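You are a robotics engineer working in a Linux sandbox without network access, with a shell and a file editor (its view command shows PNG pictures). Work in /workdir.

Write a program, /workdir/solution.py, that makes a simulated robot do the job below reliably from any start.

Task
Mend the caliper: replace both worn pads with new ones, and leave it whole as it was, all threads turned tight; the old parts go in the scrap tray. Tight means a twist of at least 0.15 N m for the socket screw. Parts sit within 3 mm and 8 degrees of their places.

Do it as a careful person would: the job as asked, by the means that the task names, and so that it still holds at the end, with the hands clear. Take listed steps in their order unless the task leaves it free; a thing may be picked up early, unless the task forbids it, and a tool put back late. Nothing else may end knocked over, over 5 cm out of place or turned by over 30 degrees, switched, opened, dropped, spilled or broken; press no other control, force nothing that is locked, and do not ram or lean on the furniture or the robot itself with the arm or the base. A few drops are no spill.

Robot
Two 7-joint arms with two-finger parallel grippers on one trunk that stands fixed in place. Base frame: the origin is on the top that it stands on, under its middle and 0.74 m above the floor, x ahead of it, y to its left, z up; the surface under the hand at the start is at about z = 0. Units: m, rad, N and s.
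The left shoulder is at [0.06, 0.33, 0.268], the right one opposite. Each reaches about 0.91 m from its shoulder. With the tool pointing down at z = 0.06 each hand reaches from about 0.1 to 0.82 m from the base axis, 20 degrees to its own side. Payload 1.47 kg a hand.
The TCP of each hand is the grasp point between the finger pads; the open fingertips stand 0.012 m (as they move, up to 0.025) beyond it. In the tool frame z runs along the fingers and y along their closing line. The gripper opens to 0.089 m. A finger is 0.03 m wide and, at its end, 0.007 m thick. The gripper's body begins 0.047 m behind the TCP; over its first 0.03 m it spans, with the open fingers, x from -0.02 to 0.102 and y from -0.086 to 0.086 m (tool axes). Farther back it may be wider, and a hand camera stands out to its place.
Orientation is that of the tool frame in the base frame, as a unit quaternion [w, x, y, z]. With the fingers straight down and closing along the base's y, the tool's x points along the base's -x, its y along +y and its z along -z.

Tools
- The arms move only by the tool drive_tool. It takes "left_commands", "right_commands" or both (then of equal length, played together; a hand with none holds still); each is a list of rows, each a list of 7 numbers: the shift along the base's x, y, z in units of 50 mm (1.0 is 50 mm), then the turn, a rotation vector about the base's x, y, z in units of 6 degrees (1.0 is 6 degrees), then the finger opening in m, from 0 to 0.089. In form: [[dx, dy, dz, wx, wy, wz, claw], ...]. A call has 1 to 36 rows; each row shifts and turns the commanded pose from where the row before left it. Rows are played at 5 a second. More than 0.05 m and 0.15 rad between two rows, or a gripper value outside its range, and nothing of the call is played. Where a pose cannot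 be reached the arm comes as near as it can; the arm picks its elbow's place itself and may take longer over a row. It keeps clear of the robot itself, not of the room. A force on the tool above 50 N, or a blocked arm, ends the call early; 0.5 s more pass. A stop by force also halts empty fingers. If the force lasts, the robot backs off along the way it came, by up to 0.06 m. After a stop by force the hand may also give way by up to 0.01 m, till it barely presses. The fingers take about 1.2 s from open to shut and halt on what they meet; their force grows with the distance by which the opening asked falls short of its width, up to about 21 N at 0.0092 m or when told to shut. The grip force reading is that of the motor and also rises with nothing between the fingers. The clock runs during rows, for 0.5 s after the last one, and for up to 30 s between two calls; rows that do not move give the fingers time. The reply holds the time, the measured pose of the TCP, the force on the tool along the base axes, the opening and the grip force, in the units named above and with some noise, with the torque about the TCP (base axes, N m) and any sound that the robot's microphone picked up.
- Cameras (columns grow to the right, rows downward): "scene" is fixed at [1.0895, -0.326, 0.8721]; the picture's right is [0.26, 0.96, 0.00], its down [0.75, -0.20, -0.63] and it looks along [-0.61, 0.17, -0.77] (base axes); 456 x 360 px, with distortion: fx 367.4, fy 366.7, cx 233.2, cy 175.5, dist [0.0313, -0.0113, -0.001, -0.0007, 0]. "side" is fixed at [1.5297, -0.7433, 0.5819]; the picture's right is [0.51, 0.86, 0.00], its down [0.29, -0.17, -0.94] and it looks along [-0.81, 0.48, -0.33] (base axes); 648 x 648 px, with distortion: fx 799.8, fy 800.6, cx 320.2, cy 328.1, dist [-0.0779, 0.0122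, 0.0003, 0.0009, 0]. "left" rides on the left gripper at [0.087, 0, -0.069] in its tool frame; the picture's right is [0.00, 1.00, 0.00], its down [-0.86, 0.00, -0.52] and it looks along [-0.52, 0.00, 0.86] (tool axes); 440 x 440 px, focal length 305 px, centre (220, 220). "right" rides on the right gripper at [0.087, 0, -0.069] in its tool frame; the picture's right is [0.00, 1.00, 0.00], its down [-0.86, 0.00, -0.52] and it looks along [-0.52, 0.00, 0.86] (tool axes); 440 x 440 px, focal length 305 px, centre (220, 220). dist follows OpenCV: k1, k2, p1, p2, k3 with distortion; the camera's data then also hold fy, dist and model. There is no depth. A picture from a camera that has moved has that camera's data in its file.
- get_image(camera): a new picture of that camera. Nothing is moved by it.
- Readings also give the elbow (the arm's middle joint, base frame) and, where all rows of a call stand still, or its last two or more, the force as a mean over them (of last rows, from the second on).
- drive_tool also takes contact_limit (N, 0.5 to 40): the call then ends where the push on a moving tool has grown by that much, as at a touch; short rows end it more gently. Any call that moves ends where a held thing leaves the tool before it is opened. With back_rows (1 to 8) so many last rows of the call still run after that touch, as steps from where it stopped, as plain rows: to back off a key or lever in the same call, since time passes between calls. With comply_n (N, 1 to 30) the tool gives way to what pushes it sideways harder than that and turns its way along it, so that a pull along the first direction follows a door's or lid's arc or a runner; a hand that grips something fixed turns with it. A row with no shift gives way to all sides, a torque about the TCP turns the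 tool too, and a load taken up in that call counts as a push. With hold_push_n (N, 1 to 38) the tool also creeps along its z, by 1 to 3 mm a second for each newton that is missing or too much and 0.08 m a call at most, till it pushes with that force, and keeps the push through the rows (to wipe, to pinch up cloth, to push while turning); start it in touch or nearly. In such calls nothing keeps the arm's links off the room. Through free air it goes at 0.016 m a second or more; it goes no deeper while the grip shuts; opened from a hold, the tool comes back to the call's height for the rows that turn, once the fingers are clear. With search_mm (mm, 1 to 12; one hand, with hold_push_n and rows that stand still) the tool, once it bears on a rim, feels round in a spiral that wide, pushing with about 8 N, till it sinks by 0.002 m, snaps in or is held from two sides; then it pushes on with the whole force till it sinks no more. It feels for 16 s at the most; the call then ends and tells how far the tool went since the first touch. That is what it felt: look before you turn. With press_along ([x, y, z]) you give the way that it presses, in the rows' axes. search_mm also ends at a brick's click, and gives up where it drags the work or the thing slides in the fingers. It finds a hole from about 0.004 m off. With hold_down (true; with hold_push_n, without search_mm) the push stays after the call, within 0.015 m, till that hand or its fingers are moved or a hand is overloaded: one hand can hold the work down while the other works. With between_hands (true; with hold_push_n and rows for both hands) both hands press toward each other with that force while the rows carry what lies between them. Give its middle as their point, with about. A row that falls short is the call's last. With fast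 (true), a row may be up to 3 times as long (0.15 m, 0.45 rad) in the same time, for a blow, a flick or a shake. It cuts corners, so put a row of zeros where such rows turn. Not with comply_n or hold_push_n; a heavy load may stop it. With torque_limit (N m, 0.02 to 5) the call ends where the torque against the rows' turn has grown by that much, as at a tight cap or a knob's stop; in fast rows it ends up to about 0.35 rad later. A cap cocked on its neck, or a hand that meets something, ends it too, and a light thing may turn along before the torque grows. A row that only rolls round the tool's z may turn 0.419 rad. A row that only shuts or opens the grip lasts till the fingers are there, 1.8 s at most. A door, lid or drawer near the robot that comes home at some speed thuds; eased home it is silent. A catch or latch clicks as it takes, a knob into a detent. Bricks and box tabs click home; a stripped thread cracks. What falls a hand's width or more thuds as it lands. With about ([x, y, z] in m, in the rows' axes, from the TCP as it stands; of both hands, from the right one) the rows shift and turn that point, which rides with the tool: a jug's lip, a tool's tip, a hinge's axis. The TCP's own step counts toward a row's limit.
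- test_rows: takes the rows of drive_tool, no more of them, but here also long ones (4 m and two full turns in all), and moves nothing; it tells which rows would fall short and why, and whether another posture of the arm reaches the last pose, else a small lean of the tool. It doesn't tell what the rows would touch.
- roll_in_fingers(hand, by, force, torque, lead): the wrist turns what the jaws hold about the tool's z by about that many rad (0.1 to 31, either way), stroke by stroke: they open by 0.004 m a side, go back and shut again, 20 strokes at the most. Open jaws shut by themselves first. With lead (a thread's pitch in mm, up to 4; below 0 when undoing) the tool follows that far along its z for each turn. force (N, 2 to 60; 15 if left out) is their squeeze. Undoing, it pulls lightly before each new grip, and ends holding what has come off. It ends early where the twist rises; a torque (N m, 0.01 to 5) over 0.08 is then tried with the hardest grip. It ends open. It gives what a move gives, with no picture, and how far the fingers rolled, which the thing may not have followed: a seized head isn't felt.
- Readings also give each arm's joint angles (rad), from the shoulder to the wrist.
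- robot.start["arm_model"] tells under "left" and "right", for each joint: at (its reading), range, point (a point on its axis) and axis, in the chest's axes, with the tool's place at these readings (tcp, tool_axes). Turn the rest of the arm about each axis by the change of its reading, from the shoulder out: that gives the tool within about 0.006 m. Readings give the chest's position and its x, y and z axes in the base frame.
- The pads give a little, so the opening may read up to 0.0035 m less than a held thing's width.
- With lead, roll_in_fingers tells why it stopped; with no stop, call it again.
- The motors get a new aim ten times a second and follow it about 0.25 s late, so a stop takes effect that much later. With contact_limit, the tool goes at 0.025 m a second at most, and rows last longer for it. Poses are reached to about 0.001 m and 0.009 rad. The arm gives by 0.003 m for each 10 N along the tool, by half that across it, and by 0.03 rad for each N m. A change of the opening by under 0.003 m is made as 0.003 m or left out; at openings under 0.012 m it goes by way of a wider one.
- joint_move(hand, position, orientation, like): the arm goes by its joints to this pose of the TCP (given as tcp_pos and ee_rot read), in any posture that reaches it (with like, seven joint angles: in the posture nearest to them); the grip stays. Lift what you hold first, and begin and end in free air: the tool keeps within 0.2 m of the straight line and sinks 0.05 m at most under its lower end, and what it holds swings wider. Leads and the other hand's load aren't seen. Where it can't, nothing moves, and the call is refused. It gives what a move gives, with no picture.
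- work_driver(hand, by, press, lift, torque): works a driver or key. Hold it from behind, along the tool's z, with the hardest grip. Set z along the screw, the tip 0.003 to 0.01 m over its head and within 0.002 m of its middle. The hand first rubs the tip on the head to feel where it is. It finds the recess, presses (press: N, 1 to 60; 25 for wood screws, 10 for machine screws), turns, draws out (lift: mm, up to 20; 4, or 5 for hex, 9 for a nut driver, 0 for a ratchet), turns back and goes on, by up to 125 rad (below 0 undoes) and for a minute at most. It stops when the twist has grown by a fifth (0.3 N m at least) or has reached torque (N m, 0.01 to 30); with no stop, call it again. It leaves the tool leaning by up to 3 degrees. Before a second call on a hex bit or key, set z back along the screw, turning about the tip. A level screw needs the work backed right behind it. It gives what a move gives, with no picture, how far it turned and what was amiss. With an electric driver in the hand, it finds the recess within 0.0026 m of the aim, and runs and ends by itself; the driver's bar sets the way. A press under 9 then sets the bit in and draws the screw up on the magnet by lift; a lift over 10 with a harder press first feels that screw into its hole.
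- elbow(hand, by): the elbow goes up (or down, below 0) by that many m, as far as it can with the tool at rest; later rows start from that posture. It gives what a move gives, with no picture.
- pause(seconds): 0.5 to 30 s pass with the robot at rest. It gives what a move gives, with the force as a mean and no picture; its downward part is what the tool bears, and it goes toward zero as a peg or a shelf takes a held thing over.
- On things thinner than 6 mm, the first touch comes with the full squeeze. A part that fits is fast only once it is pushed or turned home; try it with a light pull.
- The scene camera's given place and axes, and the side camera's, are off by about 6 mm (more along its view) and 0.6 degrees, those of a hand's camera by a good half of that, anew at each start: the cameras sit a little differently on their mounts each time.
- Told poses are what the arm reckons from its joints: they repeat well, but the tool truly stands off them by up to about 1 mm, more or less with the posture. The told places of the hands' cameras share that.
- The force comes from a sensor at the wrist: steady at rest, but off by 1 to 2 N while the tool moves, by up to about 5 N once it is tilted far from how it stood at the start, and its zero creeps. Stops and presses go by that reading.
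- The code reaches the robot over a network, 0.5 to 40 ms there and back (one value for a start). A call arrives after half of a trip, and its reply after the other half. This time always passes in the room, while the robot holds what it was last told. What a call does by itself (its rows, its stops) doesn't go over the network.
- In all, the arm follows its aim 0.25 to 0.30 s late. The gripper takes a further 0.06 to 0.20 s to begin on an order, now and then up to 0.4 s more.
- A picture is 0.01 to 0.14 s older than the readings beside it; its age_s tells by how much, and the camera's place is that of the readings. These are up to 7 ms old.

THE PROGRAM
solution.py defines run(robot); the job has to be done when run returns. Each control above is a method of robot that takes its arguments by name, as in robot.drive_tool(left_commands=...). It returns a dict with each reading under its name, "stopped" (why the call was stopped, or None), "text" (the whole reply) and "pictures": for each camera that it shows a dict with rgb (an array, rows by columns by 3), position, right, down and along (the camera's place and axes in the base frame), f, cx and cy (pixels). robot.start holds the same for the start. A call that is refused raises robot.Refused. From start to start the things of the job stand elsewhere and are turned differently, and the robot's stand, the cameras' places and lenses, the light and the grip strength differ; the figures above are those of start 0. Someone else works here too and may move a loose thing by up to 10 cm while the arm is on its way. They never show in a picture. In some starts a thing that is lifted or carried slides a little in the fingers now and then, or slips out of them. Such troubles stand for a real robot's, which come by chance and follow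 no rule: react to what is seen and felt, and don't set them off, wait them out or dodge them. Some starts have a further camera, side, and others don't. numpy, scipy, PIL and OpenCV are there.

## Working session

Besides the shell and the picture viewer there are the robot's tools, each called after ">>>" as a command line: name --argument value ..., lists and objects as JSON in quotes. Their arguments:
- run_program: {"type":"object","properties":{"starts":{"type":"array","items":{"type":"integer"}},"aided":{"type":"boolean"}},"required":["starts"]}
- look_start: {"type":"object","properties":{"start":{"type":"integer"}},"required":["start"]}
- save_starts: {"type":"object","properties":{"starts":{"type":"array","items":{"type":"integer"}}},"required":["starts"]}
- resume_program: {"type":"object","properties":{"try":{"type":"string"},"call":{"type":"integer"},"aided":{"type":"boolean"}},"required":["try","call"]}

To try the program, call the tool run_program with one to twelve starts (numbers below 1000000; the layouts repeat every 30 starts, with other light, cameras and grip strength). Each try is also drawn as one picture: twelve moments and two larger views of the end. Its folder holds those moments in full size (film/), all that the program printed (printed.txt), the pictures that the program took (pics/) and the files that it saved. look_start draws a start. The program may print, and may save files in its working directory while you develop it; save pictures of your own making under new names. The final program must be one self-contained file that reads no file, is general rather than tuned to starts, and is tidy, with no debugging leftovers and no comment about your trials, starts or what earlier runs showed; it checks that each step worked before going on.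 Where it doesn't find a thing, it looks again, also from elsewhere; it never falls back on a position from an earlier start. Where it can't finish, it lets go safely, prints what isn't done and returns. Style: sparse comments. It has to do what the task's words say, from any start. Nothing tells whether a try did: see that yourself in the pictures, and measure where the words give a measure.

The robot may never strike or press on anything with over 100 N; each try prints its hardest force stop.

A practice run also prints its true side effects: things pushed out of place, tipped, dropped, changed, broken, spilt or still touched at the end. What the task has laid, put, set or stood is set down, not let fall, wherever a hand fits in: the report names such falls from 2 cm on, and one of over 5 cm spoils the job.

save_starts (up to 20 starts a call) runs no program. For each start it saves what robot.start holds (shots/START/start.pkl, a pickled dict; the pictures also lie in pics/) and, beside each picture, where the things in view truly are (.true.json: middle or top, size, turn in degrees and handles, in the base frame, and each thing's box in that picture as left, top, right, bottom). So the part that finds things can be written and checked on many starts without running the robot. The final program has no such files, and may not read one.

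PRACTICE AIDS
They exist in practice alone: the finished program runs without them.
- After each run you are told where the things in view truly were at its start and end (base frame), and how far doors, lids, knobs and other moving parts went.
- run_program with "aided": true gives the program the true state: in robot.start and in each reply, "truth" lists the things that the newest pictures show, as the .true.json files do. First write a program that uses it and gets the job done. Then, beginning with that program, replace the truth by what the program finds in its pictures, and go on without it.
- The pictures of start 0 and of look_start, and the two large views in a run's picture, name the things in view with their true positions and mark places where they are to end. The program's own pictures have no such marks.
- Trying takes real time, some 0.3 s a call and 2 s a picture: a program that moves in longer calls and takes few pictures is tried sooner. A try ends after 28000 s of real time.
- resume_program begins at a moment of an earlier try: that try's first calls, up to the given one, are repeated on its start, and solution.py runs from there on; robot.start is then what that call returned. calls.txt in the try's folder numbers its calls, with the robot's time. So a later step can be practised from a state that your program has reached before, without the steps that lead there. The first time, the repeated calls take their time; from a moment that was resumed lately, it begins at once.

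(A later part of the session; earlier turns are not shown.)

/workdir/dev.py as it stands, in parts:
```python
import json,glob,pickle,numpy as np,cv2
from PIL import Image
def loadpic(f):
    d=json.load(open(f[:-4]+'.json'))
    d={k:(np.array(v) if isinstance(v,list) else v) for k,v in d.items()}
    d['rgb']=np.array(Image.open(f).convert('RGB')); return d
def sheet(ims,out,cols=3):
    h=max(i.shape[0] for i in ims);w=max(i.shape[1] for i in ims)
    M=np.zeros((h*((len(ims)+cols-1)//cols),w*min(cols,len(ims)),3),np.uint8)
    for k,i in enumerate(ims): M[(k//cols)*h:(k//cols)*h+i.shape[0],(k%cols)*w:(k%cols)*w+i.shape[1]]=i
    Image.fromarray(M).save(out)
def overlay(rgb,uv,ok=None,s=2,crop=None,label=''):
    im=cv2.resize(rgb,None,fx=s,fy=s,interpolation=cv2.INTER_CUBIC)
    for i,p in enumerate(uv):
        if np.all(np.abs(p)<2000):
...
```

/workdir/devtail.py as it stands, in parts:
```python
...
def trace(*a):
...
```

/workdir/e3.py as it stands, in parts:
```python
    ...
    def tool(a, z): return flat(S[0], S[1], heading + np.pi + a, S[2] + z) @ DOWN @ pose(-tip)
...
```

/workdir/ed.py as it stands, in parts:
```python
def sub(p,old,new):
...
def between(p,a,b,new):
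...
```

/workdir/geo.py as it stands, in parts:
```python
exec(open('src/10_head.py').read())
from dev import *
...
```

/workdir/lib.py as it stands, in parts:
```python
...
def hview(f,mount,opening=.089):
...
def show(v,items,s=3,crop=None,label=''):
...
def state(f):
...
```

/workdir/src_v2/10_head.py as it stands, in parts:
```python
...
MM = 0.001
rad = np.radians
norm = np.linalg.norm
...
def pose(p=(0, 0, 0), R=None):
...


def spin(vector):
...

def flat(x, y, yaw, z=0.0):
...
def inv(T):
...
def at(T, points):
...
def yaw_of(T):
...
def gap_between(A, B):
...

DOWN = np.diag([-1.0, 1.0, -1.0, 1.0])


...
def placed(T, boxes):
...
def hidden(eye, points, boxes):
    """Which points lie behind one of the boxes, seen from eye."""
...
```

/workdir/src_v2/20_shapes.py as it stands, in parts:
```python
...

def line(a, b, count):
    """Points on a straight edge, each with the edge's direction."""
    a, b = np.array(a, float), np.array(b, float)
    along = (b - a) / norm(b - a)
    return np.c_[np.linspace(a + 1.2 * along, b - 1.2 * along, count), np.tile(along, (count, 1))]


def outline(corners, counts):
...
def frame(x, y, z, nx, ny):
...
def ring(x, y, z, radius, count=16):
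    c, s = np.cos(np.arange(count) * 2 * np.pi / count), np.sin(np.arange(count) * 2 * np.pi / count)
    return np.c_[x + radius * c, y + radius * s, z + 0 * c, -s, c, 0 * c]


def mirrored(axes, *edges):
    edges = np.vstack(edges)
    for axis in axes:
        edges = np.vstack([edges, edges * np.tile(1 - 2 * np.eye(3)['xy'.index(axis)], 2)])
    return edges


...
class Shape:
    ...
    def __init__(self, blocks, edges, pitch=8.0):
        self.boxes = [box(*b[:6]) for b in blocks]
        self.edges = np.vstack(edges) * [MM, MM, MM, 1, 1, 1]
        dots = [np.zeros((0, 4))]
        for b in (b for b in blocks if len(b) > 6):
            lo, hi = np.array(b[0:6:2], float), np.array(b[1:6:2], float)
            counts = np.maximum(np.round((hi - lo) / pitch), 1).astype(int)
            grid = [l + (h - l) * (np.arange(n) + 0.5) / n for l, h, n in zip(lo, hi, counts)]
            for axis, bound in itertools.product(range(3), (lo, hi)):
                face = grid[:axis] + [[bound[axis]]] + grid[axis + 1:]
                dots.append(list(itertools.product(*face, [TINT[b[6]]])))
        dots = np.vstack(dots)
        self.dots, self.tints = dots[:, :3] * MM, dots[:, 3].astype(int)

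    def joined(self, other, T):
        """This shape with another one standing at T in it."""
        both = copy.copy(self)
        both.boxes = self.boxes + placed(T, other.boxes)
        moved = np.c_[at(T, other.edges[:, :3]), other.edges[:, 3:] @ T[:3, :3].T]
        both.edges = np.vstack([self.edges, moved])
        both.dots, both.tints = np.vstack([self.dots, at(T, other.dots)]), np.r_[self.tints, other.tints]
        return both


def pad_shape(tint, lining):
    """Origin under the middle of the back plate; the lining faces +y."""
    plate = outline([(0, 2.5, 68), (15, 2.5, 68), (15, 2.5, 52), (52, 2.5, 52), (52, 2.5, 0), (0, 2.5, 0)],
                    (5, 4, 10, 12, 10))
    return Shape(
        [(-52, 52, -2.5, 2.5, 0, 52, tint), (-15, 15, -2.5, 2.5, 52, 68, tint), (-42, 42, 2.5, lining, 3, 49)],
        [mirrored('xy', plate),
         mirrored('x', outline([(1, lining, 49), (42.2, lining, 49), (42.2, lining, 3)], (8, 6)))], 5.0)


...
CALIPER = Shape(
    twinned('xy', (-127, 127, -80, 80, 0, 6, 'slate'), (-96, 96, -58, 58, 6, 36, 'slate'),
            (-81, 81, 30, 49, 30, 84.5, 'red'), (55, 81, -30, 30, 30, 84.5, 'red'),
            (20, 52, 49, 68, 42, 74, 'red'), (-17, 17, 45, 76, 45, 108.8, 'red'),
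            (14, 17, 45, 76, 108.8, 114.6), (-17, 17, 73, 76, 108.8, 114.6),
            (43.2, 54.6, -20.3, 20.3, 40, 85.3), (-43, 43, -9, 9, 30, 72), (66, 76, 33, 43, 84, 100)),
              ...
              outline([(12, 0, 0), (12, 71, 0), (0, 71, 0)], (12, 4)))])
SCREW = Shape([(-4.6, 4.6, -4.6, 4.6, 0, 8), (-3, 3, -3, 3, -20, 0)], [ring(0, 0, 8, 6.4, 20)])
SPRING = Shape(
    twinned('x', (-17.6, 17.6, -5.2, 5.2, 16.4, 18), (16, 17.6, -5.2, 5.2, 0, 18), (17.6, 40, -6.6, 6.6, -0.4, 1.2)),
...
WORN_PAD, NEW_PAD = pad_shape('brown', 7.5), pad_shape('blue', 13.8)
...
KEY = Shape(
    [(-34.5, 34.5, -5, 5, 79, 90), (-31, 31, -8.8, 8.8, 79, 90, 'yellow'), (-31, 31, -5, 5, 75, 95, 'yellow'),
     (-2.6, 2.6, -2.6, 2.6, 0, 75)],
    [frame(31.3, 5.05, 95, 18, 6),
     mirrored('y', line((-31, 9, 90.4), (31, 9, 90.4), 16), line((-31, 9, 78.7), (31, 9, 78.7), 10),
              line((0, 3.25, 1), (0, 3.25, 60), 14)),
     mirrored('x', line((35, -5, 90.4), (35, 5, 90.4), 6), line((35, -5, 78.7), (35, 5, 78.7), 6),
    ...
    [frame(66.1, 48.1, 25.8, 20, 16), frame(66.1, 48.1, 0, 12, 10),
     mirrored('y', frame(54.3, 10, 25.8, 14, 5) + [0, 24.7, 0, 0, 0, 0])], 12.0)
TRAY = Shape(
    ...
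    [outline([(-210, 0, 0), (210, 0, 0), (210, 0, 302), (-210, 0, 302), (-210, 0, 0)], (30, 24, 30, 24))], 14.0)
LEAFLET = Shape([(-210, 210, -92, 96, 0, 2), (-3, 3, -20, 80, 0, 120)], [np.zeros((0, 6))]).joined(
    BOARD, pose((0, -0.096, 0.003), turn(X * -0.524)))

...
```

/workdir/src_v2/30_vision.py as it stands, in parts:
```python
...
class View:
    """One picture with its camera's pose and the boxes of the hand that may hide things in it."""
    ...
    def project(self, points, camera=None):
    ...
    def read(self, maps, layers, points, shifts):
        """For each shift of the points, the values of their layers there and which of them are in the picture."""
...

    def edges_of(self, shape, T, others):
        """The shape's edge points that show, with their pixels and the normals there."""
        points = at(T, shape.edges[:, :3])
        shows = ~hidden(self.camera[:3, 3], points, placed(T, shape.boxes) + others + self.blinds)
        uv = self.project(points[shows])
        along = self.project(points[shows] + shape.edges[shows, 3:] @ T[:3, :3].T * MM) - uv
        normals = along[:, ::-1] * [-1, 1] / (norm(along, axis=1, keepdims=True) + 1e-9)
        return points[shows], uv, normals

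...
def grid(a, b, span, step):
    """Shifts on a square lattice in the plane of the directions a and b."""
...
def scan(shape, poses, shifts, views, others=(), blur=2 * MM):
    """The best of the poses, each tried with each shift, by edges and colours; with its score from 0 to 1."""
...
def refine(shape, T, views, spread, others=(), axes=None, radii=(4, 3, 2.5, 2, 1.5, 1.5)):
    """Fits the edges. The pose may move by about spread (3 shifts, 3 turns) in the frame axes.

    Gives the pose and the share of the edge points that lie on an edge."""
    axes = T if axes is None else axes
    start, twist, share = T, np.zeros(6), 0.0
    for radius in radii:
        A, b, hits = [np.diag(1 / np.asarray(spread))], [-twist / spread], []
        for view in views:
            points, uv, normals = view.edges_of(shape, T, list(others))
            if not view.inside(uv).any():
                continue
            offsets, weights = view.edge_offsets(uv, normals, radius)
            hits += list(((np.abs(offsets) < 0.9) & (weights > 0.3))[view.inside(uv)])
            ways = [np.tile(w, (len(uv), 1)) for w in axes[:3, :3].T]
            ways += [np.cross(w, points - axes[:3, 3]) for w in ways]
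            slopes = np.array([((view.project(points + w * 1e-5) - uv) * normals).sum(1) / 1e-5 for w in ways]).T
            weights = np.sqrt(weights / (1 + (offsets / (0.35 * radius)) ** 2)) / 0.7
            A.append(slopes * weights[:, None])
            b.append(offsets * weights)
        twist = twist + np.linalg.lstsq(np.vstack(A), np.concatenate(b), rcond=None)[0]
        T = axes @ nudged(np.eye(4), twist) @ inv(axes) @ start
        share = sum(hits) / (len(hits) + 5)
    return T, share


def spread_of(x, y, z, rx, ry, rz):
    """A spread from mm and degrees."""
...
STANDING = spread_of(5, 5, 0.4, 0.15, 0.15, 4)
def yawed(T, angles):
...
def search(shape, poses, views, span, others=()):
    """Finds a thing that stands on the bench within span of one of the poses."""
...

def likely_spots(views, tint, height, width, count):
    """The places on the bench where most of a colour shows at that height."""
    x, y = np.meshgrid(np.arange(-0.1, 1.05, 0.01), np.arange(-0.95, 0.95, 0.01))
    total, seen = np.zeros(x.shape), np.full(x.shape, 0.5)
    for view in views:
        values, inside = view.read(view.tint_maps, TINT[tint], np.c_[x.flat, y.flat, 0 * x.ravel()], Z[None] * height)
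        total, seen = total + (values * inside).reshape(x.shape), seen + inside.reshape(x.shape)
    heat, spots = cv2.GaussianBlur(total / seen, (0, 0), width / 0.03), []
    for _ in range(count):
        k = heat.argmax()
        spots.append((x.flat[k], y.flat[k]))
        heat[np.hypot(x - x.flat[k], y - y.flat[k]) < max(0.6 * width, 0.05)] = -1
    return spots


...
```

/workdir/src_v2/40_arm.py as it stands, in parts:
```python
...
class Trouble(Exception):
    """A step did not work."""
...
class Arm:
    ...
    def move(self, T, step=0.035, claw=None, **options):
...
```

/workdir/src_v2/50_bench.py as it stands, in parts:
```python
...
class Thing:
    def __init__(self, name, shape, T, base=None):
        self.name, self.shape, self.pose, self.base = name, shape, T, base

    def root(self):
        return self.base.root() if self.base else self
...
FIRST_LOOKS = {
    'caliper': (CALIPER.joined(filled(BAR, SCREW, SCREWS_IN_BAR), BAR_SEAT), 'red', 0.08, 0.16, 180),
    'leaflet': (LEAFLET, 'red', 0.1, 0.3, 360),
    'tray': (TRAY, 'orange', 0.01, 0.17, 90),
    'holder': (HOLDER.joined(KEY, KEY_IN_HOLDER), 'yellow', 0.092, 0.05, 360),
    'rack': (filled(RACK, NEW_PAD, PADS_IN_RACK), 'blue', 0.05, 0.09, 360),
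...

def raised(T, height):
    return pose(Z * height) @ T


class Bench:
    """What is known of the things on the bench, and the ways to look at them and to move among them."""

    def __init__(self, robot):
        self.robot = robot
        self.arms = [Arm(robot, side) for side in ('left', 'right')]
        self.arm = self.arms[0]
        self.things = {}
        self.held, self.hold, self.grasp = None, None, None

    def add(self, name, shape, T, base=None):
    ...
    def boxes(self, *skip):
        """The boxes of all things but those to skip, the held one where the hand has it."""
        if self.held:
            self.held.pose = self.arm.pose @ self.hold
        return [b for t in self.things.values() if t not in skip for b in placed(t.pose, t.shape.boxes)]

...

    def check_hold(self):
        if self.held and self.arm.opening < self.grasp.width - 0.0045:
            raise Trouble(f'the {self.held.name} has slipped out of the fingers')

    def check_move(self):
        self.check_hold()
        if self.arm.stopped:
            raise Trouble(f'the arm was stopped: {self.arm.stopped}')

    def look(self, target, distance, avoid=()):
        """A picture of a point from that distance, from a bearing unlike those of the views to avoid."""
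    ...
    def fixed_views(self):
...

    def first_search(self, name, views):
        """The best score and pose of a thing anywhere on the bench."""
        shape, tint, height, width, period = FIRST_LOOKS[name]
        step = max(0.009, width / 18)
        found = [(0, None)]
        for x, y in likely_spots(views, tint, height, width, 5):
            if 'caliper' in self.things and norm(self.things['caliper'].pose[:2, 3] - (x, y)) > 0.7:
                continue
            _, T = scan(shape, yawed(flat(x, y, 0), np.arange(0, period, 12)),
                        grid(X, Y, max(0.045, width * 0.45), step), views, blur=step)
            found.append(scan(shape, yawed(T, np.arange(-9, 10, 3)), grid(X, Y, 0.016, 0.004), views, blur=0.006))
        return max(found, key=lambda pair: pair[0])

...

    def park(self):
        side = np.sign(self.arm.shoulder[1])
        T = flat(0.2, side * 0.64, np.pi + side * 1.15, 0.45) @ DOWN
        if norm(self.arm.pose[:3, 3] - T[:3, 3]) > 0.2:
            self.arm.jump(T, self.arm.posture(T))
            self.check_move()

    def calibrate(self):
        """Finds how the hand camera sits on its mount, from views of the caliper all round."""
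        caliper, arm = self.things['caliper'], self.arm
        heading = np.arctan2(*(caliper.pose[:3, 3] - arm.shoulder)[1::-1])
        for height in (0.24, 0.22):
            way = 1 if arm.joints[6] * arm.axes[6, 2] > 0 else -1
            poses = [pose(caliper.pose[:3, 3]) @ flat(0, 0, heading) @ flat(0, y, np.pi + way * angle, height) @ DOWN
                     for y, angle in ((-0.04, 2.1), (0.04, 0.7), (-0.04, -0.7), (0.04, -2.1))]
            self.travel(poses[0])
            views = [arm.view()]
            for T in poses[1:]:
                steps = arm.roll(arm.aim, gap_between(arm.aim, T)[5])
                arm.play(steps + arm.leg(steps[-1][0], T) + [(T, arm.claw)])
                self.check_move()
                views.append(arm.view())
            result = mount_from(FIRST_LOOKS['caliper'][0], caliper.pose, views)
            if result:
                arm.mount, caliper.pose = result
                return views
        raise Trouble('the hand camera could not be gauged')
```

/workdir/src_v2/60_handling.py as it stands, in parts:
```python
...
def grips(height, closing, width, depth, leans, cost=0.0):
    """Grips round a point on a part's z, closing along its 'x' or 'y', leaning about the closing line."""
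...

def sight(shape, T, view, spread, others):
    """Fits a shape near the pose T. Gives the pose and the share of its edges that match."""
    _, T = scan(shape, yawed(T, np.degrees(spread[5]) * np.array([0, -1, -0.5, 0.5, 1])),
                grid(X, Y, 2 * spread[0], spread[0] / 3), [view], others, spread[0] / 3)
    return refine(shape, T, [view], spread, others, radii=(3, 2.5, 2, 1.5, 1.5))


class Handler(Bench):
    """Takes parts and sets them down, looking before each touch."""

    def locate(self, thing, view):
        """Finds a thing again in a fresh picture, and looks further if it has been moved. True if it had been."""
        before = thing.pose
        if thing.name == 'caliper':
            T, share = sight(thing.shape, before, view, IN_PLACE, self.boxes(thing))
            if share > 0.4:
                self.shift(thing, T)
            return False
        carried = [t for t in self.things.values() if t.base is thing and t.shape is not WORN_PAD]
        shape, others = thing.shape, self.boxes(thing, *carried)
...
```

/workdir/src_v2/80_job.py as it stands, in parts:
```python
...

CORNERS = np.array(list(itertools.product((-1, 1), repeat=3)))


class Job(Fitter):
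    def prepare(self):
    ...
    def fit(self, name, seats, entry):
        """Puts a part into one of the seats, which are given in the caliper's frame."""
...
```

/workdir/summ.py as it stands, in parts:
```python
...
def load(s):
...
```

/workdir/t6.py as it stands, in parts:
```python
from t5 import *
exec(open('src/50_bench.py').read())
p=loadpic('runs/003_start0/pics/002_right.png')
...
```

```bash
cd /workdir && cat > p1.py <<'E'
from ed import *
# ---- head
sub('10_head.py','''DOWN = np.diag([-1.0, 1.0, -1.0, 1.0])
''','''def raised(T, height):
    return pose(Z * height) @ T


def upright(T):
    return T[2, 2] > np.cos(rad(12))


DOWN = np.diag([-1.0, 1.0, -1.0, 1.0])
CORNERS = np.array(list(itertools.product((-1, 1), repeat=3)))
''')
sub('50_bench.py','''def raised(T, height):
    return pose(Z * height) @ T


''','')
sub('80_job.py','''CORNERS = np.array(list(itertools.product((-1, 1), repeat=3)))


''','')
# ---- shapes: round silhouettes
sub('20_shapes.py','''def line(a, b, count):
    """Points on a straight edge, each with the edge's direction."""''','''def line(a, b, count, aside=0.0):
    """Points on a straight edge, each with the edge's direction and how far aside it shows, from wherever it is seen."""''')
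sub('20_shapes.py','''np.tile(along, (count, 1))]
''','''np.tile(np.r_[along, aside], (count, 1))]


def rod(bottom, top, radius, count):
    return np.vstack([line((0, 0, bottom), (0, 0, top), count, aside) for aside in (-radius, radius)])
''')
sub('20_shapes.py','-s, c, 0 * c]','-s, c, 0 * c, 0 * c]')
sub('20_shapes.py','''edges * np.tile(1 - 2 * np.eye(3)['xy'.index(axis)], 2)])''','''edges * (1 - 2 * (np.arange(7) % 3 == 'xy'.index(axis)))])''')
sub('20_shapes.py','[MM, MM, MM, 1, 1, 1]\n','[MM, MM, MM, 1, 1, 1, MM]\n        self.middle = (self.edges[:, :3].min(0) + self.edges[:, :3].max(0)) / 2\n')
sub('20_shapes.py','other.edges[:, 3:] @ T[:3, :3].T]','other.edges[:, 3:6] @ T[:3, :3].T, other.edges[:, 6]]')
sub('20_shapes.py','''        return both

''','''        return both

    def lying(self, angle):
        """The pose in which it rests with its middle over the origin, tipped about its x by that many degrees."""
        T = spin(X * rad(angle)) @ pose(-self.middle)
        return raised(T, -at(T, self.edges[:, :3])[:, 2].min())

''')
sub('20_shapes.py','''outline([(1, lining, 49), (42.2, lining, 49), (42.2, lining, 3)], (8, 6)))], 5.0)''','''outline([(1, lining, 49), (42.2, lining, 49), (42.2, lining, 3), (1, lining, 3)], (8, 6, 4)))], 5.0)''')
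sub('20_shapes.py','''[ring(0, 0, 8, 6.4, 20)])''','''
              [ring(0, 0, 8, 6.4, 20), ring(0, 0, 0, 6.4, 12), rod(0, 8, 6.4, 3), rod(-20, 0, 3.9, 8)])''')
sub('20_shapes.py','''(-3, 3, -3, 3, -20, 0)], \n''','''(-2.8, 2.8, -2.8, 2.8, -20, 0)],\n''')
sub('20_shapes.py','''    [frame(31.3, 5.05, 95, 18, 6),''','''    [frame(31.3, 5.05, 95, 18, 6), rod(1, 60, 3.25, 14),''')
sub('20_shapes.py','''line((0, 3.25, 1), (0, 3.25, 60), 14)),''','''line((-31, 5, 74.6), (31, 5, 74.6), 10)),''')
sub('20_shapes.py','[0, 24.7, 0, 0, 0, 0]','[0, 24.7, 0, 0, 0, 0, 0]')
sub('20_shapes.py','''(-3, 3, -20, 80, 0, 120)], [np.zeros((0, 6))]).joined(''','''(-3, 3, -20, 80, 0, 120)],
                [line((-210, -92, 0), (210, -92, 0), 2)]).joined(''')
# ---- vision
between('30_vision.py','''        points = at(T, shape.edges[:, :3])
        shows''','        normals = along','''        points, ways = at(T, shape.edges[:, :3]), shape.edges[:, 3:6] @ T[:3, :3].T
        sides = np.cross(ways, points - self.camera[:3, 3])
        points = points + sides * shape.edges[:, 6:] / (norm(sides, axis=1, keepdims=True) + 1e-9)
        shows = ~hidden(self.camera[:3, 3], points, placed(T, shape.boxes) + others + self.blinds)
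        uv = self.project(points[shows])
        along = self.project(points[shows] + ways[shows] * MM) - uv
''')
sub('30_vision.py','''    def edges_of(self''','''    def without(self, boxes):
        """This view with all clues wiped out where the boxes show."""
        mask, view = np.zeros(self.rgb.shape[:2], np.uint8), copy.copy(self)
        for B, half in boxes:
            cv2.fillConvexPoly(mask, cv2.convexHull(np.int32(self.project(at(B, CORNERS * half)))), 255)
        view.tint_maps, view.edge_maps = self.tint_maps & ~mask, self.edge_maps | mask
        return view

    def edges_of(self''')
sub('30_vision.py','axes = T if axes is None else axes','axes = flat(*T[:2, 3], yaw_of(T), T[2, 3]) if axes is None else axes')
sub('30_vision.py','''def likely_spots(views, tint, height, width, count):
    """The places on the bench where most of a colour shows at that height."""
    x, y = np.meshgrid(np.arange(-0.1, 1.05, 0.01), np.arange(-0.95, 0.95, 0.01))''','''def likely_spots(views, tint, height, width, centre, radius):
    """The places on the bench, within radius of centre, where most of a colour shows at that height."""
    x, y = np.meshgrid(*(np.arange(-radius, radius, 0.01) + c for c in centre[:2]))''')
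sub('30_vision.py','''    for _ in range(count):
        k = heat''','''    heat[np.hypot(x - centre[0], y - centre[1]) > radius] = -1
    for _ in range(5):
        k = heat''')
sub('30_vision.py','''def likely_spots''','''def sight(shape, T, view, spread, others):
    """Fits a shape near the pose T. Gives the pose and the share of its edges that match."""
    _, T = scan(shape, yawed(T, np.degrees(spread[5]) * np.array([0, -1, -0.5, 0.5, 1])),
                grid(X, Y, 2 * spread[0], spread[0] / 3), [view], others, spread[0] / 3)
    return refine(shape, T, [view], spread, others, radii=(3, 2.5, 2, 1.5, 1.5))


def climb(shape, T, views, others):
    """Fits a shape that may lie any way, from a rough pose. Gives its score, the share of edges and the pose."""
    cube = np.array(list(itertools.product(range(-2, 3), repeat=3)))
    for step in np.array([5, 5, 4, 3, 3, 2, 1.5, 1]) * MM:
        middle = pose(at(T, shape.middle))
        turns = [middle @ spin(way * step * 55) @ inv(middle) @ T for way in np.vstack([0 * X, X, Y, Z, -X, -Y, -Z])]
        _, T = scan(shape, turns, cube * step, views, others, step * 0.8)
    T, share = refine(shape, T, views, spread_of(2, 2, 2, 3, 3, 3), others, pose(at(T, shape.middle)))
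    return scan(shape, [T], np.zeros((1, 3)), views, others, MM)[0], share, T


def likely_spots''')
between('60_handling.py','def sight(','class Handler','')
# ---- bench
sub('50_bench.py','''        self.name, self.shape, self.pose, self.base = name, shape, T, base
''','''        self.name, self.shape, self.pose, self.base = name, shape, T, base
        self.lost = False
''')
sub('50_bench.py','''if t not in skip for b''','''if t not in skip and not t.lost for b''')
between('50_bench.py','    def check_hold','    def check_move','''    def lose(self, part, reason):
        part.base, part.lost = None, True
        raise Trouble(f'the {part.name} {reason}')

    def check_hold(self):
        arm, part = self.arm, self.held
        if part and (arm.opening < max(self.grasp.width - 0.0045, MM) or 'left the tool' in (arm.stopped or '')):
            part.pose, self.held = arm.pose @ self.hold, None
            self.lose(part, 'has slipped out of the fingers')

''')
between('50_bench.py','    def first_search','    def park','''    def guesses(self, name, views):
        """Poses on the bench that a thing may have, each with its score, the best first."""
        shape, tint, height, width, period = FIRST_LOOKS[name]
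        step = max(0.009, width / 18)
        region = (self.things['caliper'].pose[:2, 3], 0.55) if self.things else ((0.6, 0), 0.8)
        found = []
        for x, y in likely_spots(views, tint, height, width, *region):
            _, T = scan(shape, yawed(flat(x, y, 0), np.arange(0, period, 12)),
                        grid(X, Y, max(0.045, width * 0.45), step), views, blur=step)
            found.append(scan(shape, yawed(T, np.arange(-9, 10, 3)), grid(X, Y, 0.016, 0.004), views, blur=0.006))
        return sorted(found, key=lambda pair: -pair[0])

    def find_caliper(self):
        """Finds the caliper, picks the arm for it and parks the other one."""
        self.far = [View(picture) for picture in self.robot.start['pictures'].values()]
        for arm in self.arms:
            arm.move(raised(arm.aim, max(0.42 - arm.aim[2, 3], 0)))
        score, T = self.guesses('caliper', self.far)[0]
        if score < 0.55:
            for self.arm in self.arms:
                self.far += filter(None, [self.look(np.array([0.45, self.arm.shoulder[1] * 0.8, 0]), 0.55)])
                self.park()
            self.far += self.fixed_views()
            score, T = self.guesses('caliper', self.far)[0]
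        if score < 0.4:
            raise Trouble('the caliper is not to be seen')
        self.add('caliper', CALIPER, T)
        self.arm, worker = sorted(self.arms, key=lambda arm: -norm(arm.shoulder - T[:3, 3]))
        self.park()
        self.arm = worker

    def overviews(self):
        """Yields the sets of views to search in: first those at hand, then more from round the caliper."""
        for k, (x, y) in enumerate(((0, 0), (0.27, 0), (-0.27, 0), (0, 0.27), (0, -0.27), (0.3, 0.25), (-0.3, -0.25))):
            if k >= len(self.near):
                self.near.append(self.look(at(self.things['caliper'].pose, (x, y, 0)), 0.55, [*filter(None, self.near)]))
                self.far += self.fixed_views() if k == 0 else []
            if k == len(self.near) - 1:
                yield [*filter(None, self.near)]
                yield [*filter(None, self.near)] + self.far

    def find_leaflet(self):
        for views in self.overviews():
            score, T = self.guesses('leaflet', views)[0]
            trace('leaflet', len(views), score, T[:2, 3], np.degrees(yaw_of(T)))
            if score > (0.58 if len(views) > len(self.near) else 0.7):
                return self.add('leaflet', LEAFLET, T)
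        raise Trouble('the leaflet is not to be seen')

    def find(self, name):
        """Tries the likely places of a thing, each with a look from close by."""
        shape, tried = FIRST_LOOKS[name][0], []
        for views in self.overviews():
            for score, T in self.guesses(name, views):
                if score < 0.5 or any(norm(T[:3, 3] - other) < 0.05 for other in tried):
                    continue
                tried.append(T[:3, 3])
                view = self.look(T[:3, 3], 0.33)
                if view:
                    _, T = search(shape, yawed(T, np.arange(0, 360, 10)), [view], 0.06, self.boxes())
                    fits = [sight(shape, way, view, STANDING, self.boxes()) for way in yawed(T, (0, 180))]
                    T, share = max(fits, key=lambda fit: fit[1])
                    trace('find', name, len(views), score, tried[-1], [round(float(f[1]), 2) for f in fits], T[:2, 3], np.degrees(yaw_of(T)))
                    if share > 0.55:
                        return self.add(name, shape, T)
        raise Trouble(f'the {name} is not to be seen')

''')
sub('50_bench.py','''        self.things = {}
''','''        self.things, self.far, self.near = {}, [], []
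''')
sub('50_bench.py','''                arm.mount, caliper.pose = result
                return views
''','''                arm.mount, caliper.pose = result
                return
''')
E
python3 p1.py && python3 - <<'E'
import re
s=open('/workdir/src/20_shapes.py').read()
i=s.index('SCREW = '); print(s[i:i+260])
E
```

```text
SCREW = Shape([(-4.6, 4.6, -4.6, 4.6, 0, 8), (-2.8, 2.8, -2.8, 2.8, -20, 0)],
              [ring(0, 0, 8, 6.4, 20), ring(0, 0, 0, 6.4, 12), rod(0, 8, 6.4, 3), rod(-20, 0, 3.9, 8)])
SPRING = Shape(
    twinned('x', (-17.6, 17.6, -5.2, 5.2, 16.4, 18), (16, 17.6
```

```bash
cd /workdir && diff -rq src src_v2; grep -n "def " src/50_bench.py src/30_vision.py | cut -c1-110; python3 -c "
from lib import *
print(KEY.edges.shape, KEY.middle, np.round(NEW_PAD.lying(90),4), LEAFLET.edges.shape)"; grep -n "survey\|first_search" src/* *.py | cut -c1-120
```

```text
Files src/10_head.py and src_v2/10_head.py differ
Files src/20_shapes.py and src_v2/20_shapes.py differ
Files src/30_vision.py and src_v2/30_vision.py differ
Files src/50_bench.py and src_v2/50_bench.py differ
Files src/60_handling.py and src_v2/60_handling.py differ
Files src/80_job.py and src_v2/80_job.py differ
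src/50_bench.py:5:    def __init__(self, name, shape, T, base=None):
src/50_bench.py:9:    def root(self):
src/50_bench.py:13:def filled(shape, part, seats):
src/50_bench.py:33:    def __init__(self, robot):
src/50_bench.py:40:    def add(self, name, shape, T, base=None):
src/50_bench.py:44:    def shift(self, thing, T):
src/50_bench.py:51:    def boxes(self, *skip):
src/50_bench.py:57:    def obstacles(self):
src/50_bench.py:62:    def room(self, postures, opening, loaded=False):
src/50_bench.py:72:    def stations(self, T, joints):
src/50_bench.py:85:    def route(self, T, opening):
src/50_bench.py:106:    def travel(self, T, claw=None, route=None):
src/50_bench.py:125:    def lose(self, part, reason):
src/50_bench.py:129:    def check_hold(self):
src/50_bench.py:135:    def check_move(self):
src/50_bench.py:140:    def look(self, target, distance, avoid=()):
src/50_bench.py:158:    def fixed_views(self):
src/50_bench.py:162:    def guesses(self, name, views):
src/50_bench.py:174:    def find_caliper(self):
src/50_bench.py:193:    def overviews(self):
src/50_bench.py:203:    def find_leaflet(self):
src/50_bench.py:211:    def find(self, name):
src/50_bench.py:229:    def park(self):
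src/50_bench.py:236:    def calibrate(self):
src/30_vision.py:4:def camera_pose(picture):
src/30_vision.py:12:    def __init__(self, picture, mount=np.eye(4), blinds=()):
src/30_vision.py:23:    def pixels(self, x, y, z):
src/30_vision.py:33:    def project(self, points, camera=None):
src/30_vision.py:36:    def inside(self, uv, rim=3):
src/30_vision.py:39:    def read(self, maps, layers, points, shifts):
src/30_vision.py:49:    def tint_maps(self):
src/30_vision.py:61:    def edge_maps(self):
src/30_vision.py:73:    def without(self, boxes):
src/30_vision.py:81:    def edges_of(self, shape, T, others):
src/30_vision.py:92:    def edge_offsets(self, uv, normals, radius):
src/30_vision.py:106:def grid(a, b, span, step):
src/30_vision.py:112:def thinned(count, most):
src/30_vision.py:116:def scan(shape, poses, shifts, views, others=(), blur=2 * MM):
src/30_vision.py:142:def refine(shape, T, views, spread, others=(), axes=None, radii=(4, 3, 2.5, 2, 1.5, 1.5))
src/30_vision.py:168:def spread_of(x, y, z, rx, ry, rz):
src/30_vision.py:176:def yawed(T, angles):
src/30_vision.py:180:def search(shape, poses, views, span, others=()):
src/30_vision.py:186:def sight(shape, T, view, spread, others):
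src/30_vision.py:193:def climb(shape, T, views, others):
src/30_vision.py:204:def likely_spots(views, tint, height, width, centre, radius):
src/30_vision.py:220:def mount_from(shape, T, views):
src/30_vision.py:234:    def misses(x):
(184, 7) [0.     0.     0.0475] [[ 1.      0.      0.      0.    ]
 [ 0.      0.     -1.      0.034 ]
 [ 0.      1.      0.      0.0025]
 [ 0.      0.      0.      1.    ]] (110, 7)
src/80_job.py:6:        self.survey()
e1.py:12:    job.survey()
e1.py:15:    unpack(job); save_state(job, 'surveyed')
mock.py:41:    def survey(s):
p1.py:123:between('50_bench.py','    def first_search','    def park','''    def guesses(self, name, views):
solution.py:806:    def first_search(self, name, views):
solution.py:819:    def survey(self):
solution.py:824:        score, T = self.first_search('caliper', views)
solution.py:830:            score, T = self.first_search('caliper', views)
solution.py:844:                score, T = self.first_search(name, close)
solution.py:846:                    score, T = max((score, T), self.first_search(name, views + close), key=lambda pair: 
solution.py:1288:        self.survey()
t12.py:4:    d,o=t2.truth(s); JOB=job=M(Fake(d)); job.true={'caliper':o['caliper']}; job.survey(); arm=job.arm
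t13.py:10:    t=time.process_time(); w=time.time(); sc,T=b.first_search(n,views); print(n,round(sc,2),T[:2,3],np.degrees
t3.py:4:def survey(name,views,others=()):
t3.py:17:        r=survey(k,views,others); sc,T=r[0]
t6.py:15:    sc,T=b.first_search('leaflet',[View(p) for c,p in d['pictures'].items() if c!='side']); print(s,round(sc,2)
```

```bash
cd /workdir && cat > t17.py <<'E'
from lib import *
st=state('runs/020_start67/state_018.pkl'); print(gap_between(np.eye(4),st['mount'])*1000)
ims=[]
g=grips(85,'y',18,16,(0,))
for f in ('035','037'):
    v=hview('runs/020_start67/pics/%s_left.png'%f,st['mount'],.018)
    for dz,ry in ((0.5,0),(3.5,0)):
        T=v.tool@inv(g[0].tool); T=raised(T,dz*MM)
        ims.append(show(v,[(KEY,T)],s=2,crop=(90,100,350,400),label='%s dz %.1f'%(f,dz)))
sheet(ims,'v/a.png',4)
for r in sorted(glob.glob('runs/0[12]*/state_01*.pkl')):
    print(r,np.round(gap_between(np.eye(4),pickle.load(open(r,'rb'))['mount'])*1000,1))
E
python3 t17.py
```

```text
[ 1.41    1.4125  9.1333 -3.8563  0.3478 -0.8372]
runs/012_start0/state_015.pkl [ 0.8  2.5  3.2 -4.6 -1.9 -8.3]
runs/018_start34/state_016.pkl [ 0.5  1.1 -0.2 -3.3  1.3  4.2]
runs/018_start55/state_016.pkl [ 4.7  1.2 -3.2 -2.4  2.2 -1.4]
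runs/019_start61/state_016.pkl [ 5.5  2.6  8.1 -4.3  3.7  1.1]
runs/019_start65/state_015.pkl [ 2.8  3.3 -3.9  2.7  0.3  1.8]
runs/019_start68/state_015.pkl [ 2.4 -0.   0.3 -6.5  2.5  2.7]
runs/019_start82/state_016.pkl [ 0.3 -0.3 -1.  -4.6  1.4  0. ]
runs/020_start104/state_016.pkl [ 0.6  2.8  5.6 -3.  -1.1  2.7]
runs/020_start62/state_016.pkl [-4.1 -0.4 -2.7 -1.5  2.6 -4.7]
runs/020_start67/state_018.pkl [ 1.4  1.4  9.1 -3.9  0.3 -0.8]
runs/020_start68/state_015.pkl [ 2.8 -0.1  0.5 -7.   1.   6. ]
runs/020_start73/state_018.pkl [-2.7  3.5  2.9 -1.3 -2.2  0.7]
runs/020_start76/state_016.pkl [-0.5  1.5  0.2 -2.   0.6 -8. ]
runs/020_start80/state_015.pkl [ 0.4  4.2  5.7 -0.7  0.4  6.2]
runs/020_start81/state_016.pkl [-2.7  1.4 -2.  -0.7 -1.6  3.6]
runs/020_start88/state_016.pkl [ 3.  -0.1 -4.1 -2.9 -0.4 -1.8]
runs/020_start89/state_016.pkl [ 0.8  2.4 -5.2 -3.   0.2  5. ]
```

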